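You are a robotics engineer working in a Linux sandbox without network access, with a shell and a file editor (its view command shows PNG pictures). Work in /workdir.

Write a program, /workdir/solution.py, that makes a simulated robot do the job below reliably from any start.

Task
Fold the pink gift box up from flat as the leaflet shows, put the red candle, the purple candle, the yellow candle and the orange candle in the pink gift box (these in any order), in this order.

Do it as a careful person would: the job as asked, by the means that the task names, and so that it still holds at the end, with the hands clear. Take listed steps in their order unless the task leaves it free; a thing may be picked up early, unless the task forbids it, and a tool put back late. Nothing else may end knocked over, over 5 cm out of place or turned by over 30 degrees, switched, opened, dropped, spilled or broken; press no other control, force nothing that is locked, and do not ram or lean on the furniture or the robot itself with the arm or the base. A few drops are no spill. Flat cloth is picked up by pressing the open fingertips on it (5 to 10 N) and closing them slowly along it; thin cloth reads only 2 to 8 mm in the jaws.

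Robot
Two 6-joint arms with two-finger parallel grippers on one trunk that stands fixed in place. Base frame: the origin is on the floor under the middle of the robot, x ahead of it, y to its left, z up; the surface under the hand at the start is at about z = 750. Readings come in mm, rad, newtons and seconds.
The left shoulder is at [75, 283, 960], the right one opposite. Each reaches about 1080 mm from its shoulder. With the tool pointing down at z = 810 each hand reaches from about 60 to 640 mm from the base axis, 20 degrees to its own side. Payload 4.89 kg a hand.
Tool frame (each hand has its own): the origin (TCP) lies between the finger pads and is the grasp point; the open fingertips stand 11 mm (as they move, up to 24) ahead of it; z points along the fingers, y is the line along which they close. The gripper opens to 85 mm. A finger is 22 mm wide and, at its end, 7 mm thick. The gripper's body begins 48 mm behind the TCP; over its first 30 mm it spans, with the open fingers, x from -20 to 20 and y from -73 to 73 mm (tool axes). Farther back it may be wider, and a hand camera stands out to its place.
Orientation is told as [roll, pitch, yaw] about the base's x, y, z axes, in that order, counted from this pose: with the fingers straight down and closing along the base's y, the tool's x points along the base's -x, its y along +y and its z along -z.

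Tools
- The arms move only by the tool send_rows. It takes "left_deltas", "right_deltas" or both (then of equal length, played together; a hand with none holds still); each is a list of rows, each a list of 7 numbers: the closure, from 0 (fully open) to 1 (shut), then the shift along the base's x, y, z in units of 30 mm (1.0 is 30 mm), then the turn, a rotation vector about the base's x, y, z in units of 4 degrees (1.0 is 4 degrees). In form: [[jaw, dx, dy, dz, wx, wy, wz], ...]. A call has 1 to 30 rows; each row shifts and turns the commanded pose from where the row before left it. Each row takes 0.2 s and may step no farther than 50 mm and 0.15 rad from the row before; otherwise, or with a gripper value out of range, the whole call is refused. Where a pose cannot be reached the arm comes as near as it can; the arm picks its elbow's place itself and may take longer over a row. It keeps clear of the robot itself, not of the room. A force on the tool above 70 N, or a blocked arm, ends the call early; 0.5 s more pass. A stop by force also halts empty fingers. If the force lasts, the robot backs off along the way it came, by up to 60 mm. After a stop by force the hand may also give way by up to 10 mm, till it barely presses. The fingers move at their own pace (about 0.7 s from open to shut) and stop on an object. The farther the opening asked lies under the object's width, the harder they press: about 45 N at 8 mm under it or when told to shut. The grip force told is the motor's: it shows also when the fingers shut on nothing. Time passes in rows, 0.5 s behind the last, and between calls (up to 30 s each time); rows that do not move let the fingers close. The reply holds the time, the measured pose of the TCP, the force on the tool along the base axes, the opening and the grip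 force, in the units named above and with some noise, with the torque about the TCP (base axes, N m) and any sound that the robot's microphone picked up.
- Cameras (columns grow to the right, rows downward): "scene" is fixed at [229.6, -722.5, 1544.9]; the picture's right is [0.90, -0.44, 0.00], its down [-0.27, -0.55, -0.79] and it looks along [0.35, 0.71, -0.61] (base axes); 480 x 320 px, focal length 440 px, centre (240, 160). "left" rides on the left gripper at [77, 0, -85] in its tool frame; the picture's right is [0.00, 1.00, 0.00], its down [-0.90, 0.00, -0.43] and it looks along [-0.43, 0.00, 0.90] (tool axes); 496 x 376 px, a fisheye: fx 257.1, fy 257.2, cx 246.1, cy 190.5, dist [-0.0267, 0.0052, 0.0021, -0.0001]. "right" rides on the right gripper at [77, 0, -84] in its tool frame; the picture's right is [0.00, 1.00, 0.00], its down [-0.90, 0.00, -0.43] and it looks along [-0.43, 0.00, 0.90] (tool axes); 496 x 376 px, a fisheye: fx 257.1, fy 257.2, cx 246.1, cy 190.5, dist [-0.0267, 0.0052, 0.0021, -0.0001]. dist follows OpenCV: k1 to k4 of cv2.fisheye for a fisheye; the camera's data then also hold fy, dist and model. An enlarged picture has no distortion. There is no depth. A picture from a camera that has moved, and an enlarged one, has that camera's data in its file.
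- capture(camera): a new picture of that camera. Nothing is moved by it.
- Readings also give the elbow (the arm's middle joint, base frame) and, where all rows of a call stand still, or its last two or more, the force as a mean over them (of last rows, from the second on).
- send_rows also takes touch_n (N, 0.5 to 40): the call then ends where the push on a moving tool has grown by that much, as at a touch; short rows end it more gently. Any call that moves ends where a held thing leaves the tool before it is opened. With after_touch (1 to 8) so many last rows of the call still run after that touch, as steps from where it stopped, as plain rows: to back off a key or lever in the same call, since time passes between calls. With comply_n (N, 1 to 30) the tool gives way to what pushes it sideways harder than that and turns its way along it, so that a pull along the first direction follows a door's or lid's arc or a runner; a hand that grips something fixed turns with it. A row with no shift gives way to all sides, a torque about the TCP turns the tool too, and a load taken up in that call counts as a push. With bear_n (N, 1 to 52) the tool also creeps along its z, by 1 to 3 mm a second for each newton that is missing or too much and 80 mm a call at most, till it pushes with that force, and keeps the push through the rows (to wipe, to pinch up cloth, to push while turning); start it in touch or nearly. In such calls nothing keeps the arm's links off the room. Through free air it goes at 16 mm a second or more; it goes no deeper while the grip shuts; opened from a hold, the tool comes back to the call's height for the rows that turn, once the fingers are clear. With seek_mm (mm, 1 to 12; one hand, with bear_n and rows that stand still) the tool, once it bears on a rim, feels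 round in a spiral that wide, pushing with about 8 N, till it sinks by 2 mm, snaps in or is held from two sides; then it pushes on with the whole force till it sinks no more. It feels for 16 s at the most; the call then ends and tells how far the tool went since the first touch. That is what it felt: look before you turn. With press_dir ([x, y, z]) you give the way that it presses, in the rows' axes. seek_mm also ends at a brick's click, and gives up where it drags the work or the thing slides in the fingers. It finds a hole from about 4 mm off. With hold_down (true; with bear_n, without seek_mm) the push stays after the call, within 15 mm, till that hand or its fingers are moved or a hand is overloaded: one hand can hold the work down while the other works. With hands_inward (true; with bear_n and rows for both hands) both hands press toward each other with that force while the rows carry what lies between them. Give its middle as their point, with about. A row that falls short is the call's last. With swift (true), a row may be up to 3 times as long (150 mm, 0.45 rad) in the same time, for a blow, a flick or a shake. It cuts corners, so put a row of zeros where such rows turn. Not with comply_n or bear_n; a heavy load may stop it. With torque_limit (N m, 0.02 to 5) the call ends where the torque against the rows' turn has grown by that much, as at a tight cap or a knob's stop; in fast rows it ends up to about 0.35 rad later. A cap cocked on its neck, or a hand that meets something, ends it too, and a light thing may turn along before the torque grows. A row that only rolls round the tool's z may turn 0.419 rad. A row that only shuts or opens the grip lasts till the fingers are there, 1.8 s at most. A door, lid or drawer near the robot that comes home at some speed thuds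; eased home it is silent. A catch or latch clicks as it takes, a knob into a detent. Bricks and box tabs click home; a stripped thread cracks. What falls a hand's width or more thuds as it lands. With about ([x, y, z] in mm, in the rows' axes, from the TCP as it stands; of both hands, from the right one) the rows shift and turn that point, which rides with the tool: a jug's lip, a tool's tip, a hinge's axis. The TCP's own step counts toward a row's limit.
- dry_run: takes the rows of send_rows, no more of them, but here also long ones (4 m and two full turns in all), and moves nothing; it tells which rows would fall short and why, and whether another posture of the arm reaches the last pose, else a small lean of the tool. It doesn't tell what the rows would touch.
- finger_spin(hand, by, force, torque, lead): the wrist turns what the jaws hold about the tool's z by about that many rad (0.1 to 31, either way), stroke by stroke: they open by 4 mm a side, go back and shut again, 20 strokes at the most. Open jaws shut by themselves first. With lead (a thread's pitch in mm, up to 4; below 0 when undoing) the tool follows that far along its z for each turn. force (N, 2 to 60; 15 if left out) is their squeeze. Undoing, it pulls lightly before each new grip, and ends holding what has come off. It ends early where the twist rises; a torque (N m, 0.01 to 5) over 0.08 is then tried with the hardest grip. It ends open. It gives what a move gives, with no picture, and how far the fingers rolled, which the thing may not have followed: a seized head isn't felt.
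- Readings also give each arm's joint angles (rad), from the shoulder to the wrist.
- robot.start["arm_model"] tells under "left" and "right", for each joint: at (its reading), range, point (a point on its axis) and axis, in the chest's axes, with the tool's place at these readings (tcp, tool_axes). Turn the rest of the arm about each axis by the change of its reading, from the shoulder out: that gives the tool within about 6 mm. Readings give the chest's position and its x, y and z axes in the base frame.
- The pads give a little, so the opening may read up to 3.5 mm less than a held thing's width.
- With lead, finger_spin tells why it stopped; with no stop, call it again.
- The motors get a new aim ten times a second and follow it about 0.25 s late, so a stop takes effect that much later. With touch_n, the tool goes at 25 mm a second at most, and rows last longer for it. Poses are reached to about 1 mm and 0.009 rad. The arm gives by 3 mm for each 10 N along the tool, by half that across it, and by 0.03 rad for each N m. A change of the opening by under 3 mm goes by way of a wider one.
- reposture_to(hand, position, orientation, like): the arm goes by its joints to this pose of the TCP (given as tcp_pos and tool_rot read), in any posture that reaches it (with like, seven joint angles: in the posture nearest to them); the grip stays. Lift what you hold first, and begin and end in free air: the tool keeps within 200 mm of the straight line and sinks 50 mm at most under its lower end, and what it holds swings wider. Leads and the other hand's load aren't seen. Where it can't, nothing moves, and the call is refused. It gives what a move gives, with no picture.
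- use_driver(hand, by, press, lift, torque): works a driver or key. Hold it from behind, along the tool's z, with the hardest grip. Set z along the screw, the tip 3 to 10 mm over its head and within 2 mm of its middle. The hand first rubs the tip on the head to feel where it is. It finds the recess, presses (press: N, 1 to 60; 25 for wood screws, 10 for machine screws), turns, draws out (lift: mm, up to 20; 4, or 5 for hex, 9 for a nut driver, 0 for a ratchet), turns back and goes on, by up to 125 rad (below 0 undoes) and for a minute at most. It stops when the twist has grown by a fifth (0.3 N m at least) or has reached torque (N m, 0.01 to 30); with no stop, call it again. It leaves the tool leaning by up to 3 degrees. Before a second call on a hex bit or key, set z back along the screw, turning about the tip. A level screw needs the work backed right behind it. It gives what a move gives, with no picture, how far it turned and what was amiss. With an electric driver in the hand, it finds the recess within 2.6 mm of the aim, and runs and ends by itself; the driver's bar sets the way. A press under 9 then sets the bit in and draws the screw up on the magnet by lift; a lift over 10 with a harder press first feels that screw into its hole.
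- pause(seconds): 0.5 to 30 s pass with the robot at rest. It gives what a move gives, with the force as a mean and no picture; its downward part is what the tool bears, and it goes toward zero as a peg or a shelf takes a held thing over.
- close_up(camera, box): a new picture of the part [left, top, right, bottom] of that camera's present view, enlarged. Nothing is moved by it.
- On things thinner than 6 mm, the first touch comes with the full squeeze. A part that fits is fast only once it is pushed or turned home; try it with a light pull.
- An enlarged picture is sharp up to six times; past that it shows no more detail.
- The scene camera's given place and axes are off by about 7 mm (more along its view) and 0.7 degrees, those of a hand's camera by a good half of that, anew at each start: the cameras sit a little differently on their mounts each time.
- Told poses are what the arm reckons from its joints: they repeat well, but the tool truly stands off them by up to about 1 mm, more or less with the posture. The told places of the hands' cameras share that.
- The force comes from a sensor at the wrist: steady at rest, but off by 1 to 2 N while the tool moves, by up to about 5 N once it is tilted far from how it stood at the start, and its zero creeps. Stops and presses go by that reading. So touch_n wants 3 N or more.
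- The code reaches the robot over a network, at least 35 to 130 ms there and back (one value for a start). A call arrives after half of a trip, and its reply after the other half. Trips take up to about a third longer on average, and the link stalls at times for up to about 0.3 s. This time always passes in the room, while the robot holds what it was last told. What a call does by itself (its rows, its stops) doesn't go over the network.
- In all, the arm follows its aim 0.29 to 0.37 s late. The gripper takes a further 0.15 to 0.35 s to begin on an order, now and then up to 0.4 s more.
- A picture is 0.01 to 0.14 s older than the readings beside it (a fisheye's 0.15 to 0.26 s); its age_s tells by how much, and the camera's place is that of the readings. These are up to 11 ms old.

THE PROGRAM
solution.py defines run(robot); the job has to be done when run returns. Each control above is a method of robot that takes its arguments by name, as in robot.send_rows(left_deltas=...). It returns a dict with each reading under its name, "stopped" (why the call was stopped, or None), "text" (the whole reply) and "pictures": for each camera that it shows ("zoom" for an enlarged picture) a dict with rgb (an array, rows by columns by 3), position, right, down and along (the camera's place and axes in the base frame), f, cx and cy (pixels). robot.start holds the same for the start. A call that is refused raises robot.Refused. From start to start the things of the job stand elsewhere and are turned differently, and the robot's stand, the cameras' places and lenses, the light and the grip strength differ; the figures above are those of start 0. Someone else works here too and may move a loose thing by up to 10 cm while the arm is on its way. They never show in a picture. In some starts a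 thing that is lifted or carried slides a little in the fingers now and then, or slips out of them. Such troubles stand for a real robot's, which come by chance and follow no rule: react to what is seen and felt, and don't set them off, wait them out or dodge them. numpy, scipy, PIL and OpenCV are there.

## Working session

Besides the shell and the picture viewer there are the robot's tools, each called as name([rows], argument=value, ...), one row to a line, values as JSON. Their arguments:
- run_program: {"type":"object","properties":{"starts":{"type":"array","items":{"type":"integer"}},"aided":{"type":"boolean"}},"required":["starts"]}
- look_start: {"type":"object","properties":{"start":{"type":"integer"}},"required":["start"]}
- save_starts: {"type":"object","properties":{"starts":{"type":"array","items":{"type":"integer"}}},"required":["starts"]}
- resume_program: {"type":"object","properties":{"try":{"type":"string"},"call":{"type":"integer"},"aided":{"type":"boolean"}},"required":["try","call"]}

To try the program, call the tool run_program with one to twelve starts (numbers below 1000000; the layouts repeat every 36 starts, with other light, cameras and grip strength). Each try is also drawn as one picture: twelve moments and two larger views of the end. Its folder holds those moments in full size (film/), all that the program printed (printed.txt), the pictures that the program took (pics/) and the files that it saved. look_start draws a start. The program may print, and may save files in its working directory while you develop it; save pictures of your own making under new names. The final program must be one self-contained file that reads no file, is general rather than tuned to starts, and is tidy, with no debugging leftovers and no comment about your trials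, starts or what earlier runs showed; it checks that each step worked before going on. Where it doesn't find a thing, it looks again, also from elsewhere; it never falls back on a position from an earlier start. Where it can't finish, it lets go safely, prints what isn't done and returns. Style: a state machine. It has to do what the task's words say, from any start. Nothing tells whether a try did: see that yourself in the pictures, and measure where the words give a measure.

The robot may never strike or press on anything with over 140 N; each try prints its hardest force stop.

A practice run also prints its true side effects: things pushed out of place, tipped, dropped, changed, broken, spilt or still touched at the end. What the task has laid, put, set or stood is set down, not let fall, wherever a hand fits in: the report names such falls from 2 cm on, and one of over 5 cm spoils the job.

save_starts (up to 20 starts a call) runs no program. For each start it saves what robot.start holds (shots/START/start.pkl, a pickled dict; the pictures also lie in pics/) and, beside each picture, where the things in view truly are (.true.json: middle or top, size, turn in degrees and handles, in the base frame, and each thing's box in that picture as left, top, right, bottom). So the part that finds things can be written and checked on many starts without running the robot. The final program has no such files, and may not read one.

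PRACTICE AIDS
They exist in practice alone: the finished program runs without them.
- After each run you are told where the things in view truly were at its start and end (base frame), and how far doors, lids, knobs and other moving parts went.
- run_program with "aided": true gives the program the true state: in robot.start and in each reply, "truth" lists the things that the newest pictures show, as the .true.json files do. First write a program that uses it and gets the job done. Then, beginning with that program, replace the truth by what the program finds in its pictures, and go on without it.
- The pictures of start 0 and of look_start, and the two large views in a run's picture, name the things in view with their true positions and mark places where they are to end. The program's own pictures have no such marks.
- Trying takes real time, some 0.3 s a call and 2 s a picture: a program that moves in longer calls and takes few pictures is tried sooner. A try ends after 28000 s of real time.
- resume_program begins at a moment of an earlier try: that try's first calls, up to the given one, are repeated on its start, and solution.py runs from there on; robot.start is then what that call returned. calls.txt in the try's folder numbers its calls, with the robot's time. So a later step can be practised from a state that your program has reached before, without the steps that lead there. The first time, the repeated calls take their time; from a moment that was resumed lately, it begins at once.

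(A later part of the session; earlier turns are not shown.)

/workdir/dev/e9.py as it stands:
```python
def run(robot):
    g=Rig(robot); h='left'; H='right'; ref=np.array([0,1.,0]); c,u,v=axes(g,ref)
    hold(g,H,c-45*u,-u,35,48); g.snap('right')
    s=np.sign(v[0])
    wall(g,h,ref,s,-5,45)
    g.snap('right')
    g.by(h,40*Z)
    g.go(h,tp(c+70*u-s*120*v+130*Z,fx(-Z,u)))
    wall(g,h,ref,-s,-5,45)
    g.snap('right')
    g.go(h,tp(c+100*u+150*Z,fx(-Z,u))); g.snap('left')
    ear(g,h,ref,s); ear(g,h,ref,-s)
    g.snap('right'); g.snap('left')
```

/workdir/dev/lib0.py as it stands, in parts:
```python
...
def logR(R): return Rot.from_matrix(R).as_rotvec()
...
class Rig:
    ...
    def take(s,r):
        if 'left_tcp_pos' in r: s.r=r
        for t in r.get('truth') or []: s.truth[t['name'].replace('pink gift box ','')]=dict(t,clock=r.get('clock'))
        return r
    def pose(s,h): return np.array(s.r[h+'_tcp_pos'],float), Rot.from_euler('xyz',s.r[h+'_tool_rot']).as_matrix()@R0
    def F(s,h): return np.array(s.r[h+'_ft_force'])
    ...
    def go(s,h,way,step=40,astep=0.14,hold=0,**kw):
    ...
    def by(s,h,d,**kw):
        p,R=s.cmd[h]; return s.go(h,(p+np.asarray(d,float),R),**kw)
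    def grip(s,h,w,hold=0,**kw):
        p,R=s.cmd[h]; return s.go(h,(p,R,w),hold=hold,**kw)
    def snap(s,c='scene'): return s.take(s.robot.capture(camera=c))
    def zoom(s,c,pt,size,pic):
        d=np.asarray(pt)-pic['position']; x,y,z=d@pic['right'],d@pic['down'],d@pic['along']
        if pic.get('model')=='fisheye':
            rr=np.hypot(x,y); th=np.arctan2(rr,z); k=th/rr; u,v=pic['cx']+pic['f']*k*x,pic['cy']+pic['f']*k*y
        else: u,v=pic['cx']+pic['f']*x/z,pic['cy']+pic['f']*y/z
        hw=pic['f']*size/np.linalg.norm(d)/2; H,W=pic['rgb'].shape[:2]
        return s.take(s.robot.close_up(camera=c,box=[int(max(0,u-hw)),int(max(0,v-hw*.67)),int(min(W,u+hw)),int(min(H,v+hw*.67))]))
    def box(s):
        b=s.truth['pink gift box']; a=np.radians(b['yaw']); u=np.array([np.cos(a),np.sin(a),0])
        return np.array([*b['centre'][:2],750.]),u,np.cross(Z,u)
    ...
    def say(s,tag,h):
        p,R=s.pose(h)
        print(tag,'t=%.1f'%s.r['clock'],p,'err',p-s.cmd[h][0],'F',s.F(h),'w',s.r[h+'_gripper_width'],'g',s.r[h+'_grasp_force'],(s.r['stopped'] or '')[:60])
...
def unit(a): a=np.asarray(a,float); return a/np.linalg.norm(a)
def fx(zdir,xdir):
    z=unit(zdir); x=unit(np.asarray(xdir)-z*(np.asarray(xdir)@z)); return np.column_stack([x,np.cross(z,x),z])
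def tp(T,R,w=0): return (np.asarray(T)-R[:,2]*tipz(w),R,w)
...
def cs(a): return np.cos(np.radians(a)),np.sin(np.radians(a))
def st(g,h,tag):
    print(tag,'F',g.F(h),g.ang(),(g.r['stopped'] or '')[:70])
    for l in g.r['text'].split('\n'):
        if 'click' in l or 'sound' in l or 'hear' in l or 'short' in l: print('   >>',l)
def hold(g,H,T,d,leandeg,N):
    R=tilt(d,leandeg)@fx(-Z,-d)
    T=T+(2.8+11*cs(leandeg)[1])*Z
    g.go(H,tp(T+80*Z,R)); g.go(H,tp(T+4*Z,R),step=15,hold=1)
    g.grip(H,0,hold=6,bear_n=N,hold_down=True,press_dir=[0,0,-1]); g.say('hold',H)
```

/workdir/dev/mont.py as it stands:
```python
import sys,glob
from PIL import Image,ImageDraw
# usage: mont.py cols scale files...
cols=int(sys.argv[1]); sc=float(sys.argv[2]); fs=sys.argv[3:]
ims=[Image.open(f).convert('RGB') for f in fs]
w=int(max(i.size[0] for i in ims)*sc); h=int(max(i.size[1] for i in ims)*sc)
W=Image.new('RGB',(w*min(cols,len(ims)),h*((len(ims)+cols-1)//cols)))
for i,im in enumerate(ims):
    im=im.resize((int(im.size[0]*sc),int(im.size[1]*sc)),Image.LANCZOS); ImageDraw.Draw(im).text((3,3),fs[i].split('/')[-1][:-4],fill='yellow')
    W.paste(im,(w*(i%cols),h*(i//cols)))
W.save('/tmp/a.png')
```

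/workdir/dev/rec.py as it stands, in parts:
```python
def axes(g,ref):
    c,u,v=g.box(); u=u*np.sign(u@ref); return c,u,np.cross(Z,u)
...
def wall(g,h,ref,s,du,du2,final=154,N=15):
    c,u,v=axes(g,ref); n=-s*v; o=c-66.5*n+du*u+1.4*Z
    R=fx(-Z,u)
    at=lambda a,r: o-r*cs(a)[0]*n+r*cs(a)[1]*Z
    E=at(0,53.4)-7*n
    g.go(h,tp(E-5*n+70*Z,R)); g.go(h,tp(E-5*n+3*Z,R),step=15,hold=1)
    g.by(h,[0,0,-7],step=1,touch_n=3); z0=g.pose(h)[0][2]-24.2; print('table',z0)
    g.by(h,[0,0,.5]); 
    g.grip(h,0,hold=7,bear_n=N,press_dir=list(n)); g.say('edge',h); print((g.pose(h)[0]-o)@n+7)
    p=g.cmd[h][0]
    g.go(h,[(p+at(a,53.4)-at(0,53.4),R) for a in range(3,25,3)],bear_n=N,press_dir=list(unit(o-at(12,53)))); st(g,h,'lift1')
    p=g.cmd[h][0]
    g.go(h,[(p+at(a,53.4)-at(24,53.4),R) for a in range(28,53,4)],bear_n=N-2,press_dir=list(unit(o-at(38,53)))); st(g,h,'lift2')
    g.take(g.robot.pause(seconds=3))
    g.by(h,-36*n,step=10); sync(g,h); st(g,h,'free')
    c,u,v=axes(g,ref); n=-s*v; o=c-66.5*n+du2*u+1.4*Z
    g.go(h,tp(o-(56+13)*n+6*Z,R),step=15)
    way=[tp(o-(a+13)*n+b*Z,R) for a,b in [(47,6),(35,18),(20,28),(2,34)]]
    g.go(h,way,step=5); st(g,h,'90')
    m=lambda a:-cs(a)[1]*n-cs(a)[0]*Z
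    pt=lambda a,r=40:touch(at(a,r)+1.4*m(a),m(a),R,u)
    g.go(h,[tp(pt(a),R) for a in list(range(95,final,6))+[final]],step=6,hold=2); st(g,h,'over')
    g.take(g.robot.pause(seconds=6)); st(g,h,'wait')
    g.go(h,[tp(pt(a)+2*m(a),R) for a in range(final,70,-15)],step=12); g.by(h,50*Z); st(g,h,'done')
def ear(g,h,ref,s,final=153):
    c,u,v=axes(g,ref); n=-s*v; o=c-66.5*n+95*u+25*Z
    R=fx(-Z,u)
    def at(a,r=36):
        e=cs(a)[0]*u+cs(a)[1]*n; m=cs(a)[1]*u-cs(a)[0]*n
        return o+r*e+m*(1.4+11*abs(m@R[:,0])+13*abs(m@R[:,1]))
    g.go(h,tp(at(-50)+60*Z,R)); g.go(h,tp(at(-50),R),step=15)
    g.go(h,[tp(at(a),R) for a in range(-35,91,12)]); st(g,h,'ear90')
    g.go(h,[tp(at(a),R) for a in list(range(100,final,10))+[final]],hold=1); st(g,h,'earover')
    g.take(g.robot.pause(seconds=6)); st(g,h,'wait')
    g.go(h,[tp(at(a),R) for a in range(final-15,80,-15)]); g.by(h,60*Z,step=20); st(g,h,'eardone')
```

View /tmp/a.png

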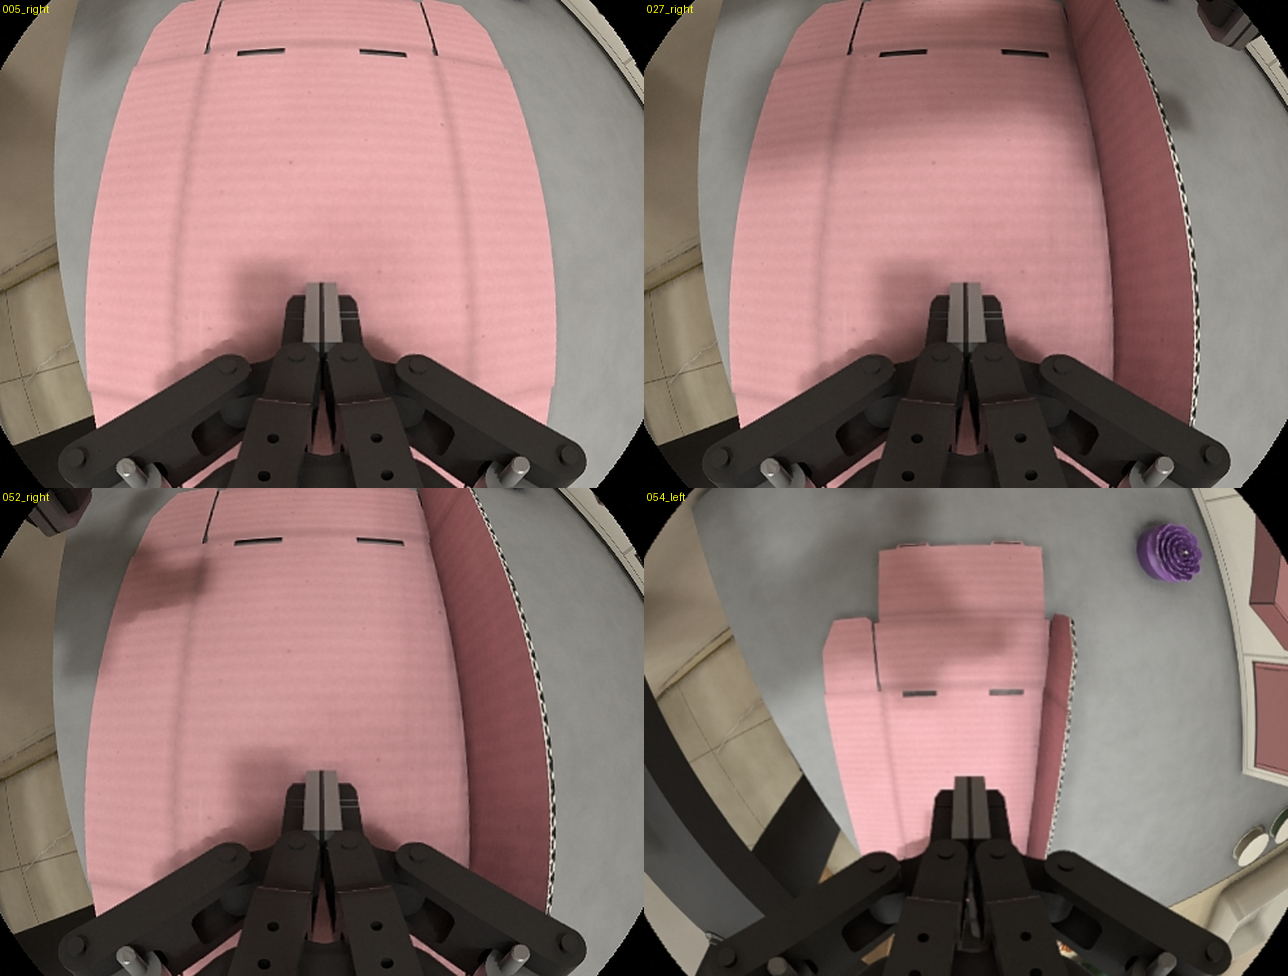

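```bash
cd /workdir; python3 - <<'E'
s=open('dev/rec.py').read()
s=s.replace("""    g.by(h,[0,0,.5]); 
    g.grip(h,0,hold=7,bear_n=N,press_dir=list(n)); g.say('edge',h); print((g.pose(h)[0]-o)@n+7)
""","""    g.say('touched',h); g.grip(h,0,hold=2); g.say('still',h)
    g.grip(h,0,hold=7,bear_n=N,press_dir=list(unit(n-0.15*Z))); g.say('edge',h); print((g.pose(h)[0]-o)@n+7, np.degrees(logR(g.pose(h)[1]@R.T)))
""")
s=s.replace("o=c-66.5*n+95*u+25*Z","o=c-66.5*n+95*u+5.5*Z").replace("def at(a,r=36)","def at(a,r=40)")
s=s.replace("""    g.go(h,[tp(at(a),R) for a in range(-35,91,12)]); st(g,h,'ear90')
""","""    for a0 in (-35,1,37,73):
        g.go(h,[tp(at(a),R) for a in range(a0,min(95,a0+36),9)]); st(g,h,'ear%d'%(a0+27))
        if np.linalg.norm(g.F(h))>12: raise SystemExit
""")
open('dev/rec.py','w').write(s)
E
cat dev/lib0.py dev/rec.py dev/e9.py > solution.py
```

```text
(no output)
```

run_program(starts=[3], aided=true)

```text
start 3: the program ran to its end; ended at 130 s after 64 calls; force stops 1, the hardest at 70 N; side effects: gift box is still touched; picture: runs/017_start3/film.png
truly, at the start (base frame, mm): pink gift box middle [496.0, 197.0, 751.0], turned -110.0 degrees; red candle middle [525.0, 496.0, 769.0], turned -157.0 degrees; pink gift box inside top [500.0, 195.0, 753.0], turned -110.0 degrees; purple candle middle [725.0, 350.0, 769.0], turned 96.0 degrees; yellow candle middle [408.0, -153.0, 769.0], turned 86.0 degrees; orange candle middle [556.0, -116.0, 769.0], turned -178.0 degrees; pink gift box left front ear middle [451.0, 345.0, 751.0], turned to 0.0 degrees (shut 90.0, open 0.0); pink gift box left outer wall middle [538.0, 314.0, 751.0], turned to 0.0 degrees (shut 90.0, open 0.0); pink gift box left wall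 top middle [548.0, 342.0, 751.0], turned to 0.0 degrees (shut 90.0, open 0.0); pink gift box left inner wall middle [558.0, 370.0, 751.0], turned to 0.0 degrees (shut 90.0, open 0.0); pink gift box front wall middle [408.0, 228.0, 751.0], turned to 0.0 degrees (shut 90.0, open 0.0); pink gift box right back ear middle [541.0, 49.0, 751.0], turned to 0.0 degrees (shut 90.0, open 0.0); pink gift box right inner wall middle [434.0, 23.0, 751.0], turned to 0.0 degrees (shut 90.0, open 0.0); pink gift box right wall top middle [444.0, 51.0, 751.0], turned to 0.0 degrees (shut 90.0, open 0.0); pink gift box right outer wall middle [454.0, 79.0, 751.0], turned to 0.0 degrees (shut 90.0, open 0.0); pink gift box left back ear middle [624.0, 283.0, 751.0], turned to 0.0 degrees (shut 90.0, open 0.0)
truly, at the end (base frame, mm): pink gift box middle [462.0, 165.0, 751.0], turned -96.0 degrees; red candle middle [525.0, 496.0, 769.0], turned -157.0 degrees; pink gift box inside top [466.0, 164.0, 753.0], turned -96.0 degrees; purple candle middle [725.0, 350.0, 769.0], turned 96.0 degrees; yellow candle middle [408.0, -153.0, 769.0], turned 86.0 degrees; orange candle middle [556.0, -116.0, 769.0], turned -178.0 degrees; pink gift box back wall middle [531.0, 158.0, 778.0], turned to 83.9 degrees (shut 90.0, open 0.0); pink gift box left outer wall middle [475.0, 289.0, 751.0], turned to 0.0 degrees (shut 90.0, open 0.0); pink gift box left wall top middle [478.0, 319.0, 752.0], turned to 0.4 degrees (shut 90.0, open 0.0); pink gift box right outer wall middle [449.0, 40.0, 752.0], turned to 0.1 degrees (shut 90.0, open 0.0); pink gift box left front ear middle [383.0, 298.0, 752.0], turned to 0.0 degrees (shut 90.0, open 0.0); pink gift box left back ear middle [543.0, 281.0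, 777.0], turned to 1.3 degrees (shut 90.0, open 0.0); pink gift box front wall middle [369.0, 174.0, 752.0], turned to 0.1 degrees (shut 90.0, open 0.0); pink gift box right back ear middle [522.0, 34.0, 776.0], turned to -6.6 degrees (shut 90.0, open 0.0); pink gift box left inner wall middle [481.0, 348.0, 752.0], turned to -0.0 degrees (shut 90.0, open 0.0); pink gift box right front ear middle [358.0, 50.0, 752.0], turned to 0.2 degrees (shut 90.0, open 0.0)
truly, parts that move: pink gift box left front ear turns from 90 (shut) to 0 (open) degrees: 0 at the start, 0 to 0 on the way, 0 at the end; pink gift box left outer wall turns from 90 (shut) to 0 (open) degrees: 0 at the start, -0.8 to 0 on the way, 0 at the end; pink gift box left wall top turns from 90 (shut) to 0 (open) degrees: 0 at the start, 0 to 1.1 on the way, 0.4 at the end; pink gift box left inner wall turns from 90 (shut) to 0 (open) degrees: 0 at the start, 0 to 0 on the way, -0 at the end; pink gift box front wall turns from 90 (shut) to 0 (open) degrees: 0 at the start, 0 to 0.1 on the way, 0.1 at the end; pink gift box right back ear turns from 90 (shut) to 0 (open) degrees: 0 at the start, -19 to 0 on the way, -6.6 at the end; pink gift box right inner wall turns from 90 (shut) to 0 (open) degrees: 0 at the start, 0 to 0 on the way, -0 at the end; pink gift box right wall top turns from 90 (shut) to 0 (open) degrees: 0 at the start, 0 to 0 on the way, -0 at the end
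wt=-0 rbe=-6.6 rfe=0.1 riw=-0 row=0.1 rwt=-0 
wait F [ 0.1 -0.1  0.1] box [498.0, 198.0, 751.0] -109.0 t0 | bw=83.8 fw=0 lbe=-6.6? lfe=0 liw=0? low=0 lwt=-0 rbe=-6.6 rfe=0.1 riw=-0 row=0.1 rwt=-0 
done F [ 0.   0.2 -0.5] box [498.0, 198.0, 751.0] -109.0 t0 | bw=83.8 fw=0 lbe=-6.6? lfe=0 liw=0? low=0 lwt=-0 rbe=-6.6 rfe=0.1 riw=-0 row=0.1 rwt=-0 
ear-8 F [ 0.6 -2.1  4.2] box [498.0, 198.0, 751.0] -109.0 t0 | bw=89.6 fw=0 lbe=2.8 lfe=0? liw=-0 low=0 lwt=-0 rbe=-6.6 rfe=0.1 riw=-0? row=0.1 rwt=-0 
ear28 F [3.  0.1 1.8] box [496.0, 199.0, 752.0] -108.0 t0 | bw=103.8 fw=0 lbe=9.5 lfe=0? liw=-0 low=-0.7 lwt=0.8 rbe=-6.6 rfe=0.2 riw=-0? row=0.2 rwt=-0 
ear64 F [2.5 1.5 1.6] box [482.0, 194.0, 752.0] -101.0 t0 | bw=104.2 fw=0 lbe=9.4 lfe=0? liw=-0 low=-0.8 lwt=1.1 rbe=-6.6 rfe=0.2 riw=-0? row=0.2 rwt=-0 
ear100 F [2.6 3.1 1.7] box [473.0, 189.0, 752.0] -96.0 t0 | bw=106 fw=0 lbe=7 lfe=0? liw=-0 low=-0.5 lwt=0.6 rbe=-6.6 rfe=0.2 riw=-0? row=0.2 rwt=-0 
earover F [-0.5  6.5  6.9] box [462.0, 164.0, 751.0] -96.0 t0 | bw=104 fw=0.1 lbe=1.5 lfe=0? liw=-0 low=0 lwt=0.4 rbe=-6.6 rfe=0.2 riw=-0? row=0.1 rwt=-0 
wait F [0.  5.6 7.2] box [462.0, 164.0, 751.0] -96.0 t0 | bw=104 fw=0.1 lbe=1.5 lfe=0? liw=-0 low=0 lwt=0.4 rbe=-6.6 rfe=0.2 riw=-0? row=0.1 rwt=-0 
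eardone F [-0.2 -0.2 -0.6] box [462.0, 165.0, 751.0] -96.0 t0 | bw=83.9 fw=0.1 lbe=1.3 lfe=0? liw=-0 low=0 lwt=0.4 rbe=-6.6 rfe=0.2 riw=-0? row=0.1 rwt=-0 
ear-8 F [ 0.1 -0.6 -0.3] box [462.0, 165.0, 751.0] -96.0 t0 | bw=83.9 fw=0.1 lbe=1.3? lfe=0 liw=-0 low=0 lwt=0.4 rbe=-6.6 rfe=0.2 riw=-0? row=0.1 rwt=-0 
ear28 F [ 0.2 -0.1 -0.9] box [462.0, 165.0, 751.0] -96.0 t0 | bw=83.9 fw=0.1 lbe=1.3 lfe=0 liw=-0 low=0 lwt=0.4 rbe=-6.6 rfe=0.2? riw=-0? row=0.1 rwt=-0 
ear64 F [ 0.   0.9 -0.5] box [462.0, 165.0, 751.0] -96.0 t0 | bw=83.9 fw=0.1 lbe=1.3 lfe=0 liw=-0 low=0 lwt=0.4 rbe=-6.6 rfe=0.2? riw=-0? row=0.1 rwt=-0 
ear100 F [ 0.1  0.3 -0.9] box [462.0, 165.0, 751.0] -96.0 t0 | bw=83.9 fw=0.1 lbe=1.3 lfe=0 liw=-0 low=0 lwt=0.4 rbe=-6.6 rfe=0.2? riw=-0? row=0.1 rwt=-0 
earover F [-0.3  0.1 -0.3] box [462.0, 165.0, 751.0] -96.0 t0 | bw=83.9 fw=0.1 lbe=1.3 lfe=0 liw=-0 low=0 lwt=0.4 rbe=-6.6 rfe=0.2? riw=-0? row=0.1 rwt=-0 
wait F [-0.5  0.4  0.1] box [462.0, 165.0, 751.0] -96.0 t0 | bw=83.9 fw=0.1 lbe=1.3 lfe=0 liw=-0 low=0 lwt=0.4 rbe=-6.6 rfe=0.2? riw=-0? row=0.1 rwt=-0 
eardone F [ 0.   0.2 -1.2] box [462.0, 165.0, 751.0] -96.0 t0 | bw=83.9 fw=0.1 lbe=1.3 lfe=0 liw=-0 low=0 lwt=0.4 rbe=-6.6 rfe=0.2? riw=-0? row=0.1 rwt=-0
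```

```bash
cd /workdir; cat > dev/pr.sh <<'E'
#!/bin/bash
# print the last run's output
d=$(ls -d /workdir/runs/* | tail -1); cut -c1-${2:-200} $d/printed.txt | head -${1:-60}
E
chmod +x dev/pr.sh; dev/pr.sh 34
```

```text
hold t=7.8 [475.4 141.5 778. ] err [0. 0. 0.] F [-8.4 -6.3 48.3] w 0.0 g 21.2 
table 750.0
touched t=16.0 [617.5 147.8 774.2] err [0. 0. 0.] F [0.3 0.2 1.3] w 0.0 g 23.5 stopped in row 7 (left hand): the force on the tool changed 
still t=17.3 [617.4 147.7 774.2] err [-0.1 -0.1  0. ] F [0.4 0.3 1. ] w 0.0 g 24.0 
edge t=19.5 [610.7 150.4 774.3] err [0. 0. 0.] F [12.7 -5.6  0.9] w 0.0 g 23.7 
-50.220882283119835 [-0.3 -0.6  0.1]
lift1 F [11.6 -5.1 -0.3] box [496.0, 198.0, 751.0] -109.0 t0 | bw=24 fw=0 lbe=-0 lfe=0? liw=0? low=0 lwt=-0 rbe=0 rfe=0 riw=-0 row=0.1 rwt=-0 
lift2 F [ 9.8 -3.1  6.7] box [496.0, 198.0, 751.0] -109.0 t0 | bw=55.7 fw=0 lbe=-0 lfe=0? liw=0? low=0 lwt=-0 rbe=0 rfe=0 riw=-0 row=0.1 rwt=-0 
free F [-0.4  0.5 -0.3] box [496.0, 198.0, 751.0] -109.0 t0 | bw=28.1 fw=0 lbe=-0 lfe=0 liw=0? low=0 lwt=-0? rbe=0 rfe=0 riw=-0 row=0.1 rwt=-0 
90 F [ 3.7 -0.4 -1.4] box [496.0, 198.0, 751.0] -109.0 t0 | bw=88.1 fw=0 lbe=-0 lfe=0? liw=0? low=0 lwt=-0 rbe=0 rfe=0 riw=-0 row=0.1 rwt=-0 
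over F [11.5 -2.9  5.4] box [496.0, 198.0, 751.0] -109.0 t0 | bw=142.2 fw=0 lbe=-15.8 lfe=0? liw=0? low=0 lwt=-0 rbe=-15.8 rfe=0 riw=-0 row=0.1 rwt=-0 
wait F [10.1 -1.5  5.9] box [496.0, 198.0, 751.0] -109.0 t0 | bw=143 fw=0 lbe=-19 lfe=0? liw=0? low=0 lwt=-0 rbe=-19 rfe=0 riw=-0 row=0.1 rwt=-0 
done F [ 0.1  0.2 -0.6] box [496.0, 198.0, 751.0] -109.0 t0 | bw=83.9 fw=0 lbe=-6.6 lfe=0? liw=0? low=0 lwt=-0 rbe=-6.6 rfe=0 riw=-0 row=0.1 rwt=-0 
table 749.8
touched t=56.9 [370.8 237.3 774. ] err [0. 0. 0.] F [-1.3 -0.9  3.9] w 0.0 g 24.2 stopped in row 7 (left hand): the force on the tool changed 
still t=58.1 [370.7 237.6 774.1] err [-0.1  0.3  0.1] F [0.6 0.1 0.9] w 0.0 g 23.4 
edge t=59.3 [376.7 234.7 773.8] err [0. 0. 0.] F [ 1.  -0.4  1.1] w 0.0 g 23.7 stopped in row 4 (left hand): the force on the tool passed i
-51.24871733757619 [ 0.1 -0.  -0.3]
lift1 F [-0.4  0.7 -0.8] box [498.0, 198.0, 751.0] -109.0 t0 | bw=83.8 fw=-0 lbe=-6.6? lfe=0 liw=0? low=0 lwt=-0 rbe=-6.6 rfe=0.1 riw=-0 row=0.1 rwt=-0 
lift2 F [-0.2 -0.2 -0.2] box [498.0, 198.0, 751.0] -109.0 t0 | bw=83.8 fw=-0 lbe=-6.6? lfe=0 liw=0? low=0 lwt=-0 rbe=-6.6 rfe=0.1 riw=-0 row=0.1 rwt=-0 
free F [0.6 0.3 0.1] box [498.0, 198.0, 751.0] -109.0 t0 | bw=83.8 fw=0 lbe=-6.6? lfe=0 liw=0? low=0 lwt=-0 rbe=-6.6 rfe=0.1 riw=-0 row=0.1 rwt=-0 
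90 F [ 0.3 -0.4  0.2] box [498.0, 198.0, 751.0] -109.0 t0 | bw=83.8 fw=0 lbe=-6.6? lfe=0 liw=0? low=0 lwt=-0 rbe=-6.6 rfe=0.1 riw=-0 row=0.1 rwt=-0 
over F [-0.2 -0.2  0.5] box [498.0, 198.0, 751.0] -109.0 t0 | bw=83.8 fw=0 lbe=-6.6? lfe=0 liw=0? low=0 lwt=-0 rbe=-6.6 rfe=0.1 riw=-0 row=0.1 rwt=-0 
wait F [ 0.1 -0.1  0.1] box [498.0, 198.0, 751.0] -109.0 t0 | bw=83.8 fw=0 lbe=-6.6? lfe=0 liw=0? low=0 lwt=-0 rbe=-6.6 rfe=0.1 riw=-0 row=0.1 rwt=-0 
done F [ 0.   0.2 -0.5] box [498.0, 198.0, 751.0] -109.0 t0 | bw=83.8 fw=0 lbe=-6.6? lfe=0 liw=0? low=0 lwt=-0 rbe=-6.6 rfe=0.1 riw=-0 row=0.1 rwt=-0 
ear-8 F [ 0.6 -2.1  4.2] box [498.0, 198.0, 751.0] -109.0 t0 | bw=89.6 fw=0 lbe=2.8 lfe=0? liw=-0 low=0 lwt=-0 rbe=-6.6 rfe=0.1 riw=-0? row=0.1 rwt=-0 
ear28 F [3.  0.1 1.8] box [496.0, 199.0, 752.0] -108.0 t0 | bw=103.8 fw=0 lbe=9.5 lfe=0? liw=-0 low=-0.7 lwt=0.8 rbe=-6.6 rfe=0.2 riw=-0? row=0.2 rwt=-0 
ear64 F [2.5 1.5 1.6] box [482.0, 194.0, 752.0] -101.0 t0 | bw=104.2 fw=0 lbe=9.4 lfe=0? liw=-0 low=-0.8 lwt=1.1 rbe=-6.6 rfe=0.2 riw=-0? row=0.2 rwt=-0 
ear100 F [2.6 3.1 1.7] box [473.0, 189.0, 752.0] -96.0 t0 | bw=106 fw=0 lbe=7 lfe=0? liw=-0 low=-0.5 lwt=0.6 rbe=-6.6 rfe=0.2 riw=-0? row=0.2 rwt=-0 
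earover F [-0.5  6.5  6.9] box [462.0, 164.0, 751.0] -96.0 t0 | bw=104 fw=0.1 lbe=1.5 lfe=0? liw=-0 low=0 lwt=0.4 rbe=-6.6 rfe=0.2 riw=-0? row=0.1 rwt=-0 
wait F [0.  5.6 7.2] box [462.0, 164.0, 751.0] -96.0 t0 | bw=104 fw=0.1 lbe=1.5 lfe=0? liw=-0 low=0 lwt=0.4 rbe=-6.6 rfe=0.2 riw=-0? row=0.1 rwt=-0 
eardone F [-0.2 -0.2 -0.6] box [462.0, 165.0, 751.0] -96.0 t0 | bw=83.9 fw=0.1 lbe=1.3 lfe=0? liw=-0 low=0 lwt=0.4 rbe=-6.6 rfe=0.2 riw=-0? row=0.1 rwt=-0 
ear-8 F [ 0.1 -0.6 -0.3] box [462.0, 165.0, 751.0] -96.0 t0 | bw=83.9 fw=0.1 lbe=1.3? lfe=0 liw=-0 low=0 lwt=0.4 rbe=-6.6 rfe=0.2 riw=-0? row=0.1 rwt=-0 
ear28 F [ 0.2 -0.1 -0.9] box [462.0, 165.0, 751.0] -96.0 t0 | bw=83.9 fw=0.1 lbe=1.3 lfe=0 liw=-0 low=0 lwt=0.4 rbe=-6.6 rfe=0.2? riw=-0? row=0.1 rwt=-0 
```

```bash
cd /workdir; sed -n 18,36p runs/017_start3/calls.txt; cat > dev/e10.py <<'E'
def run(robot):
    g=Rig(robot); g.jaw={'left':1,'right':1}; g.snap('right'); h='left'; H='right'; ref=np.array([0,1.,0]); c,u,v=axes(g,ref)
    s=-np.sign(v[0]); n=-s*v; o=c-66.5*n-5*u+1.4*Z
    print(g.r['text'])
    pic=g.snap('scene')['pictures']['scene']; g.zoom('scene',g.pose(h)[0]-20*Z,150,pic)
    for i in range(11):
        g.by(h,n*1.0,hold=1); g.say('s%d'%i,h); print('   ',(g.pose(h)[0]-o)@n+7,np.array(g.r['left_moment'])*1000,g.F(H),g.r['right_tcp_pos'])
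    pic=g.snap('left')['pictures']['left']; g.zoom('left',g.pose(h)[0]-20*Z,60,pic)
E
cat dev/lib0.py dev/rec.py dev/e10.py > solution.py
```

```text
18 44.5 s pause
19 46.4 s send_rows
20 48.3 s send_rows
21 48.3 s capture
22 49.2 s send_rows
23 51.9 s send_rows
24 53.1 s send_rows
25 55.0 s send_rows
26 56.9 s send_rows
27 58.1 s send_rows
28 59.3 s send_rows
29 61.6 s send_rows
30 63.6 s send_rows
31 67.2 s pause
32 69.5 s send_rows
33 70.3 s send_rows
34 72.0 s send_rows
35 75.4 s send_rows
36 78.7 s send_rows
```

resume_program(try="017_start3", call=27, aided=true)

```text
start 3: the program ran to its end; ended at 70 s after 16 calls; force stops 0; side effects: gift box is still touched; gift box front is still touched; picture: runs/018_start3/film.png
truly, at the start (base frame, mm): pink gift box middle [496.0, 197.0, 751.0], turned -110.0 degrees; red candle middle [525.0, 496.0, 769.0], turned -157.0 degrees; pink gift box inside top [500.0, 195.0, 753.0], turned -110.0 degrees; purple candle middle [725.0, 350.0, 769.0], turned 96.0 degrees; yellow candle middle [408.0, -153.0, 769.0], turned 86.0 degrees; orange candle middle [556.0, -116.0, 769.0], turned -178.0 degrees; pink gift box left front ear middle [451.0, 345.0, 751.0], turned to 0.0 degrees (shut 90.0, open 0.0); pink gift box left outer wall middle [538.0, 314.0, 751.0], turned to 0.0 degrees (shut 90.0, open 0.0); pink gift box left wall top middle [548.0, 342.0, 751.0], turned to 0.0 degrees (shut 90.0, open 0.0); pink gift box left inner wall middle [558.0, 370.0, 751.0], turned to 0.0 degrees (shut 90.0, open 0.0); pink gift box front wall middle [408.0, 228.0, 751.0], turned to 0.0 degrees (shut 90.0, open 0.0); pink gift box right back ear middle [541.0, 49.0, 751.0], turned to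 0.0 degrees (shut 90.0, open 0.0); pink gift box right inner wall middle [434.0, 23.0, 751.0], turned to 0.0 degrees (shut 90.0, open 0.0); pink gift box right wall top middle [444.0, 51.0, 751.0], turned to 0.0 degrees (shut 90.0, open 0.0); pink gift box right outer wall middle [454.0, 79.0, 751.0], turned to 0.0 degrees (shut 90.0, open 0.0); pink gift box left back ear middle [624.0, 283.0, 751.0], turned to 0.0 degrees (shut 90.0, open 0.0)
truly, at the end (base frame, mm): pink gift box middle [497.0, 198.0, 751.0], turned -109.0 degrees; red candle middle [525.0, 496.0, 769.0], turned -157.0 degrees; pink gift box inside top [500.0, 197.0, 753.0], turned -109.0 degrees; purple candle middle [725.0, 350.0, 769.0], turned 96.0 degrees; yellow candle middle [408.0, -153.0, 769.0], turned 86.0 degrees; orange candle middle [556.0, -116.0, 769.0], turned -178.0 degrees; pink gift box front wall middle [409.0, 229.0, 751.0], turned to 0.0 degrees (shut 90.0, open 0.0); pink gift box right outer wall middle [456.0, 80.0, 752.0], turned to 0.1 degrees (shut 90.0, open 0.0); pink gift box back wall middle [562.0, 176.0, 778.0], turned to 83.9 degrees (shut 90.0, open 0.0); pink gift box right back ear middle [525.0, 57.0, 776.0], turned to -6.6 degrees (shut 90.0, open 0.0); pink gift box right front ear middle [369.0, 111.0, 751.0], turned to 0.1 degrees (shut 90.0, open 0.0); pink gift box right inner wall middle [437.0, 24.0, 752.0], turned to -0.0 degrees (shut 90.0, open 0.0); pink gift box left front ear middle [451.0, 346.0, 751.0], turned to 0.0 degrees (shut 90.0, open 0.0); pink gift box left outer wall middle [538.0, 316.0, 751.0], turned to 0.0 degrees (shut 90.0, open 0.0); pink gift box left back ear middle [606.0, 292.0, 776.0], turned to -6.6 degrees (shut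 90.0, open 0.0); pink gift box left wall top middle [547.0, 345.0, 752.0], turned to -0.0 degrees (shut 90.0, open 0.0)
truly, parts that move: pink gift box left front ear turns from 90 (shut) to 0 (open) degrees: 0 at the start, 0 to 0 on the way, 0 at the end; pink gift box left outer wall turns from 90 (shut) to 0 (open) degrees: 0 at the start, 0 to 0 on the way, 0 at the end; pink gift box left wall top turns from 90 (shut) to 0 (open) degrees: 0 at the start, 0 to 0 on the way, -0 at the end; pink gift box left inner wall turns from 90 (shut) to 0 (open) degrees: 0 at the start, 0 to 0 on the way, 0 at the end; pink gift box front wall turns from 90 (shut) to 0 (open) degrees: 0 at the start, 0 to 0.1 on the way, 0 at the end; pink gift box right back ear turns from 90 (shut) to 0 (open) degrees: 0 at the start, -19 to 0 on the way, -6.6 at the end; pink gift box right inner wall turns from 90 (shut) to 0 (open) degrees: 0 at the start, 0 to 0 on the way, -0 at the end; pink gift box right wall top turns from 90 (shut) to 0 (open) degrees: 0 at the start, 0 to 0 on the way, -0 at the end
 [-0.08, 0.05, 0.01]
left_gripper_width: 0.0
left_grasp_force: 23.1
left_joint angles: [0.15, 0.197, 0.0, 2.546, 2.744, 1.573, -1.758]
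left_elbow: [141.0, 401.0, 1377.0]
right_tcp_pos: [475.7, 142.5, 777.7]
right_tool_rot: [0.007, 0.641, -1.909]
right_ft_force: [-6.3, -3.3, 46.9]
right_mean force: [-6.27, -3.25, 47.02]
right_still pressing with: 48
right_moment: [0.47, 0.0, -0.03]
right_gripper_width: 0.0
right_grasp_force: 20.7
right_joint angles: [0.62, 0.749, 0.0, 1.939, 3.238, 1.227, 2.63]
right_elbow: [290.9, -246.1, 1271.1]
left joints allow a turn about the tool's z of: [1.222, -4.712]
chest position: [-0.7, -0.3, 960.1]
chest axes: [[1.0, 0.0, 0.0009], [0.0, 1.0, 0.0003], [-0.0009, -0.0003, 1.0]]
s0 t=59.4 [371.1 236.8 774. ] err [-0.4 -0.4 -0.2] F [-0.5  0.6  1.3] w 0.0 g 23.3 
    -57.22731448529237 [-30.   0. -20.] [-6.4 -3.  46.9] [475.7, 142.5, 777.7]
s1 t=60.4 [372.6 236.  774.2] err [ 0.1 -0.8  0. ] F [-0.3 -0.1 -0.5] w 0.0 g 23.6 
    -55.548582098327664 [ 20. -50.   0.] [-6.2 -3.2 46.8] [475.7, 142.5, 777.7]
s2 t=61.5 [373.3 236.4 774. ] err [-0.1 -0.1 -0.2] F [-0.6 -0.3  0.4] w 0.0 g 23.9 
    -55.01694635719102 [ 40. -40. -20.] [-5.9 -3.  46.9] [475.8, 142.5, 777.7]
s3 t=62.5 [373.7 235.7 774.2] err [-0.7 -0.5  0. ] F [-1.3  0.1  1.1] w 0.0 g 22.4 
    -54.410841218831294 [ 30. -80. -20.] [-5.9 -3.1 46.8] [475.8, 142.5, 777.7]
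s4 t=63.5 [374.5 235.8 774. ] err [-0.8 -0.1 -0.2] F [-0.1 -0.4  0.2] w 0.0 g 23.5 
    -53.68698317379755 [  0. -30.  20.] [-6.  -3.1 46.8] [475.8, 142.5, 777.7]
s5 t=64.6 [376.  235.  774.1] err [-0.3 -0.5 -0.1] F [-0.4 -0.4  2.4] w 0.0 g 23.4 
    -52.008250786832846 [50. 10.  0.] [-5.9 -3.3 47.2] [475.8, 142.5, 777.7]
s6 t=65.7 [376.1 234.7 774.3] err [-1.1 -0.5  0.1] F [-1.   0.5  0.2] w 0.0 g 23.3 
    -51.81602848293575 [30. 30. 10.] [-5.7 -3.2 47.4] [475.8, 142.5, 777.7]
s7 t=66.7 [376.5 234.8 774.1] err [-1.7 -0.1 -0.1] F [-5.1 -0.2  2.1] w 0.0 g 24.1 
    -51.47037786814177 [-20.  10.   0.] [-5.5 -3.1 47.3] [475.9, 142.5, 777.7]
s8 t=67.7 [376.9 234.6 774.1] err [-2.2  0.  -0.1] F [-4.8  2.4  0. ] w 0.0 g 22.7 
    -51.027056807010624 [30.  0. 20.] [-5.3 -3.4 47.1] [475.9, 142.5, 777.7]
s9 t=68.8 [377.3 234.4 774. ] err [-2.8  0.2 -0.2] F [-7.8  3.1  3. ] w 0.0 g 23.7 
    -50.58373574587944 [70. 50. 10.] [-5.  -3.5 47. ] [475.9, 142.5, 777.7]
s10 t=69.8 [377.6 234.6 774. ] err [-3.4  0.7 -0.2] F [-9.7  4.4  3.9] w 0.0 g 23.3 
    -50.36519380409106 [ 50. 210.   0.] [-4.8 -3.6 46.7] [476.0, 142.5, 777.7]
```

```bash
cd /workdir; dev/pr.sh 50; python3 dev/mont.py 2 1.3 $(ls -d runs/* | tail -1)/pics/*zoom.png
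```

```text
clock: 58.1
left_tcp_pos: [370.6, 237.5, 774.2]
left_tool_rot: [0.0, 0.002, -1.908]
left_ft_force: [0.6, 0.1, 0.9]
left_mean force: [0.21, -0.21, 0.61]
left_moment: [-0.08, 0.05, 0.01]
left_gripper_width: 0.0
left_grasp_force: 23.1
left_joint angles: [0.15, 0.197, 0.0, 2.546, 2.744, 1.573, -1.758]
left_elbow: [141.0, 401.0, 1377.0]
right_tcp_pos: [475.7, 142.5, 777.7]
right_tool_rot: [0.007, 0.641, -1.909]
right_ft_force: [-6.3, -3.3, 46.9]
right_mean force: [-6.27, -3.25, 47.02]
right_still pressing with: 48
right_moment: [0.47, 0.0, -0.03]
right_gripper_width: 0.0
right_grasp_force: 20.7
right_joint angles: [0.62, 0.749, 0.0, 1.939, 3.238, 1.227, 2.63]
right_elbow: [290.9, -246.1, 1271.1]
left joints allow a turn about the tool's z of: [1.222, -4.712]
chest position: [-0.7, -0.3, 960.1]
chest axes: [[1.0, 0.0, 0.0009], [0.0, 1.0, 0.0003], [-0.0009, -0.0003, 1.0]]
s0 t=59.4 [371.1 236.8 774. ] err [-0.4 -0.4 -0.2] F [-0.5  0.6  1.3] w 0.0 g 23.3 
    -57.22731448529237 [-30.   0. -20.] [-6.4 -3.  46.9] [475.7, 142.5, 777.7]
s1 t=60.4 [372.6 236.  774.2] err [ 0.1 -0.8  0. ] F [-0.3 -0.1 -0.5] w 0.0 g 23.6 
    -55.548582098327664 [ 20. -50.   0.] [-6.2 -3.2 46.8] [475.7, 142.5, 777.7]
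s2 t=61.5 [373.3 236.4 774. ] err [-0.1 -0.1 -0.2] F [-0.6 -0.3  0.4] w 0.0 g 23.9 
    -55.01694635719102 [ 40. -40. -20.] [-5.9 -3.  46.9] [475.8, 142.5, 777.7]
s3 t=62.5 [373.7 235.7 774.2] err [-0.7 -0.5  0. ] F [-1.3  0.1  1.1] w 0.0 g 22.4 
    -54.410841218831294 [ 30. -80. -20.] [-5.9 -3.1 46.8] [475.8, 142.5, 777.7]
s4 t=63.5 [374.5 235.8 774. ] err [-0.8 -0.1 -0.2] F [-0.1 -0.4  0.2] w 0.0 g 23.5 
    -53.68698317379755 [  0. -30.  20.] [-6.  -3.1 46.8] [475.8, 142.5, 777.7]
s5 t=64.6 [376.  235.  774.1] err [-0.3 -0.5 -0.1] F [-0.4 -0.4  2.4] w 0.0 g 23.4 
    -52.008250786832846 [50. 10.  0.] [-5.9 -3.3 47.2] [475.8, 142.5, 777.7]
s6 t=65.7 [376.1 234.7 774.3] err [-1.1 -0.5  0.1] F [-1.   0.5  0.2] w 0.0 g 23.3 
    -51.81602848293575 [30. 30. 10.] [-5.7 -3.2 47.4] [475.8, 142.5, 777.7]
s7 t=66.7 [376.5 234.8 774.1] err [-1.7 -0.1 -0.1] F [-5.1 -0.2  2.1] w 0.0 g 24.1 
    -51.47037786814177 [-20.  10.   0.] [-5.5 -3.1 47.3] [475.9, 142.5, 777.7]
s8 t=67.7 [376.9 234.6 774.1] err [-2.2  0.  -0.1] F [-4.8  2.4  0. ] w 0.0 g 22.7 
    -51.027056807010624 [30.  0. 20.] [-5.3 -3.4 47.1] [475.9, 142.5, 777.7]
s9 t=68.8 [377.3 234.4 774. ] err [-2.8  0.2 -0.2] F [-7.8  3.1  3. ] w 0.0 g 23.7 
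    -50.58373574587944 [70. 50. 10.] [-5.  -3.5 47. ] [475.9, 142.5, 777.7]
s10 t=69.8 [377.6 234.6 774. ] err [-3.4  0.7 -0.2] F [-9.7  4.4  3.9] w 0.0 g 23.3 
    -50.36519380409106 [ 50. 210.   0.] [-4.8 -3.6 46.7] [476.0, 142.5, 777.7]
```

View /tmp/a.png

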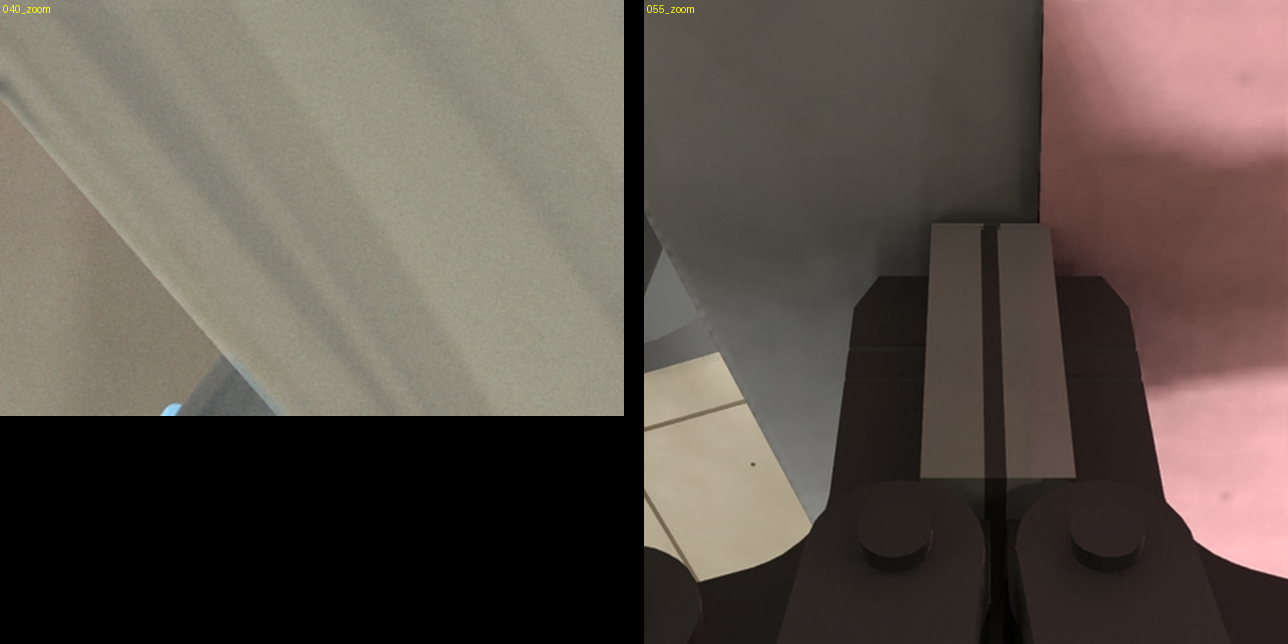

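```bash
cd /workdir; cat > dev/rec.py <<'E'
def axes(g,ref):
    c,u,v=g.box(); u=u*np.sign(u@ref); return c,u,np.cross(Z,u)
TIPS=np.array([[sx*11,sy*y,-z] for sx in (1,-1) for sy in (1,-1) for y,z in ((7,0),(13,6))],float)
def touch(P,m,R,hingeaxis):
    """tip position so that the closed fingers touch the plane (P, normal m) at P"""
    V=TIPS@R.T; d=V@m; w=np.exp(-(d-d.min())/1.5); V0=(V*w[:,None]).sum(0)/w.sum()
    V0=V0-hingeaxis*(V0@hingeaxis); V0=V0+m*(d.min()-V0@m)
    return P-V0
def workR(v): return fx(-Z,-v*np.sign(v[0]))
def wall(g,h,ref,s,du,du2,final=154,N=14):
    c,u,v=axes(g,ref); n=-s*v; o=c-66.5*n+du*u+1.4*Z
    R=workR(v)
    at=lambda a,r: o-r*cs(a)[0]*n+r*cs(a)[1]*Z
    E=at(0,53.4)-11*n
    g.go(h,tp(E-5*n+70*Z,R)); g.go(h,tp(E-5*n+3*Z,R),step=15,hold=1)
    g.by(h,[0,0,-7],step=1,touch_n=3); z0=g.pose(h)[0][2]-24.2; print('table',z0)
    g.by(h,.3*Z); g.by(h,12*n,step=1,touch_n=5); g.say('edge',h); print((g.pose(h)[0]-o)@n+11)
    for i in range(3):
        f=-g.F(h)@n
        if f>N-1.5: break
        g.by(h,n*(N-f)/3.3,step=1,hold=2); g.say('load',h)
    p=g.cmd[h][0]
    g.go(h,[(p+at(a,49.2)-at(0,49.2),R) for a in range(3,25,3)]); st(g,h,'lift1')
    g.go(h,[(p+at(a,49.2+(a-24)/20)-at(0,49.2),R) for a in range(28,53,4)]); st(g,h,'lift2')
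    g.take(g.robot.pause(seconds=2))
    g.by(h,-40*n,step=10); st(g,h,'free')
    c,u,v=axes(g,ref); n=-s*v; o=c-66.5*n+du2*u+1.4*Z
    g.go(h,tp(o-(56+11)*n+6*Z,R),step=15)
    way=[tp(o-(a+11)*n+b*Z,R) for a,b in [(47,6),(35,20),(20,32),(2,39)]]
    g.go(h,way,step=5); st(g,h,'90')
    m=lambda a:-cs(a)[1]*n-cs(a)[0]*Z
    pt=lambda a,r=40:touch(at(a,r)+1.4*m(a),m(a),R,u)
    g.go(h,[tp(pt(a),R) for a in list(range(95,final,6))+[final]],step=6,hold=2); st(g,h,'over')
    g.take(g.robot.pause(seconds=6)); st(g,h,'wait')
    g.go(h,[tp(pt(a)+2*m(a),R) for a in range(final,70,-15)],step=12); g.by(h,50*Z); st(g,h,'done')
def ear(g,h,ref,s,final=153):
    c,u,v=axes(g,ref); n=-s*v; o=c-66.5*n+95*u
    R=workR(v)
    def at(a,r=42):
        e=cs(a)[0]*u+cs(a)[1]*n; m=cs(a)[1]*u-cs(a)[0]*n
        return o+r*e+m*(1.4+11*abs(m@R[:,0])+13*abs(m@R[:,1]))+Z*np.interp(a,[5,50],[7,30])
    g.go(h,tp(at(-40)+80*Z,R)); g.go(h,tp(at(-40),R),step=15)
    for a0 in (-35,1,37,73):
        g.go(h,[tp(at(a),R) for a in range(a0,min(95,a0+36),9)]); st(g,h,'ear%d'%(a0+27))
        if np.linalg.norm(g.F(h))>12: raise SystemExit
    g.go(h,[tp(at(a),R) for a in list(range(100,final,10))+[final]],hold=1); st(g,h,'earover')
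    g.take(g.robot.pause(seconds=6)); st(g,h,'wait')
    g.go(h,[tp(at(a),R) for a in range(final-15,80,-15)]); g.by(h,60*Z,step=20); st(g,h,'eardone')
E
cat > dev/e9.py <<'E'
def run(robot):
    g=Rig(robot); h='left'; H='right'; ref=np.array([0,1.,0]); c,u,v=axes(g,ref)
    hold(g,H,c-45*u,-u,35,48); g.snap('right')
    s=np.sign(v[0])
    wall(g,h,ref,s,-5,45)
    g.snap('right')
    g.by(h,40*Z)
    g.go(h,tp(c+70*u-s*120*v+130*Z,workR(v)))
    wall(g,h,ref,-s,-5,45)
    g.snap('right')
    g.go(h,tp(c+100*u+120*Z,workR(v))); g.snap('left')
    ear(g,h,ref,s); ear(g,h,ref,-s)
    g.snap('right'); g.snap('left')
E
cat dev/lib0.py dev/rec.py dev/e9.py > solution.py
```

```text
(no output)
```

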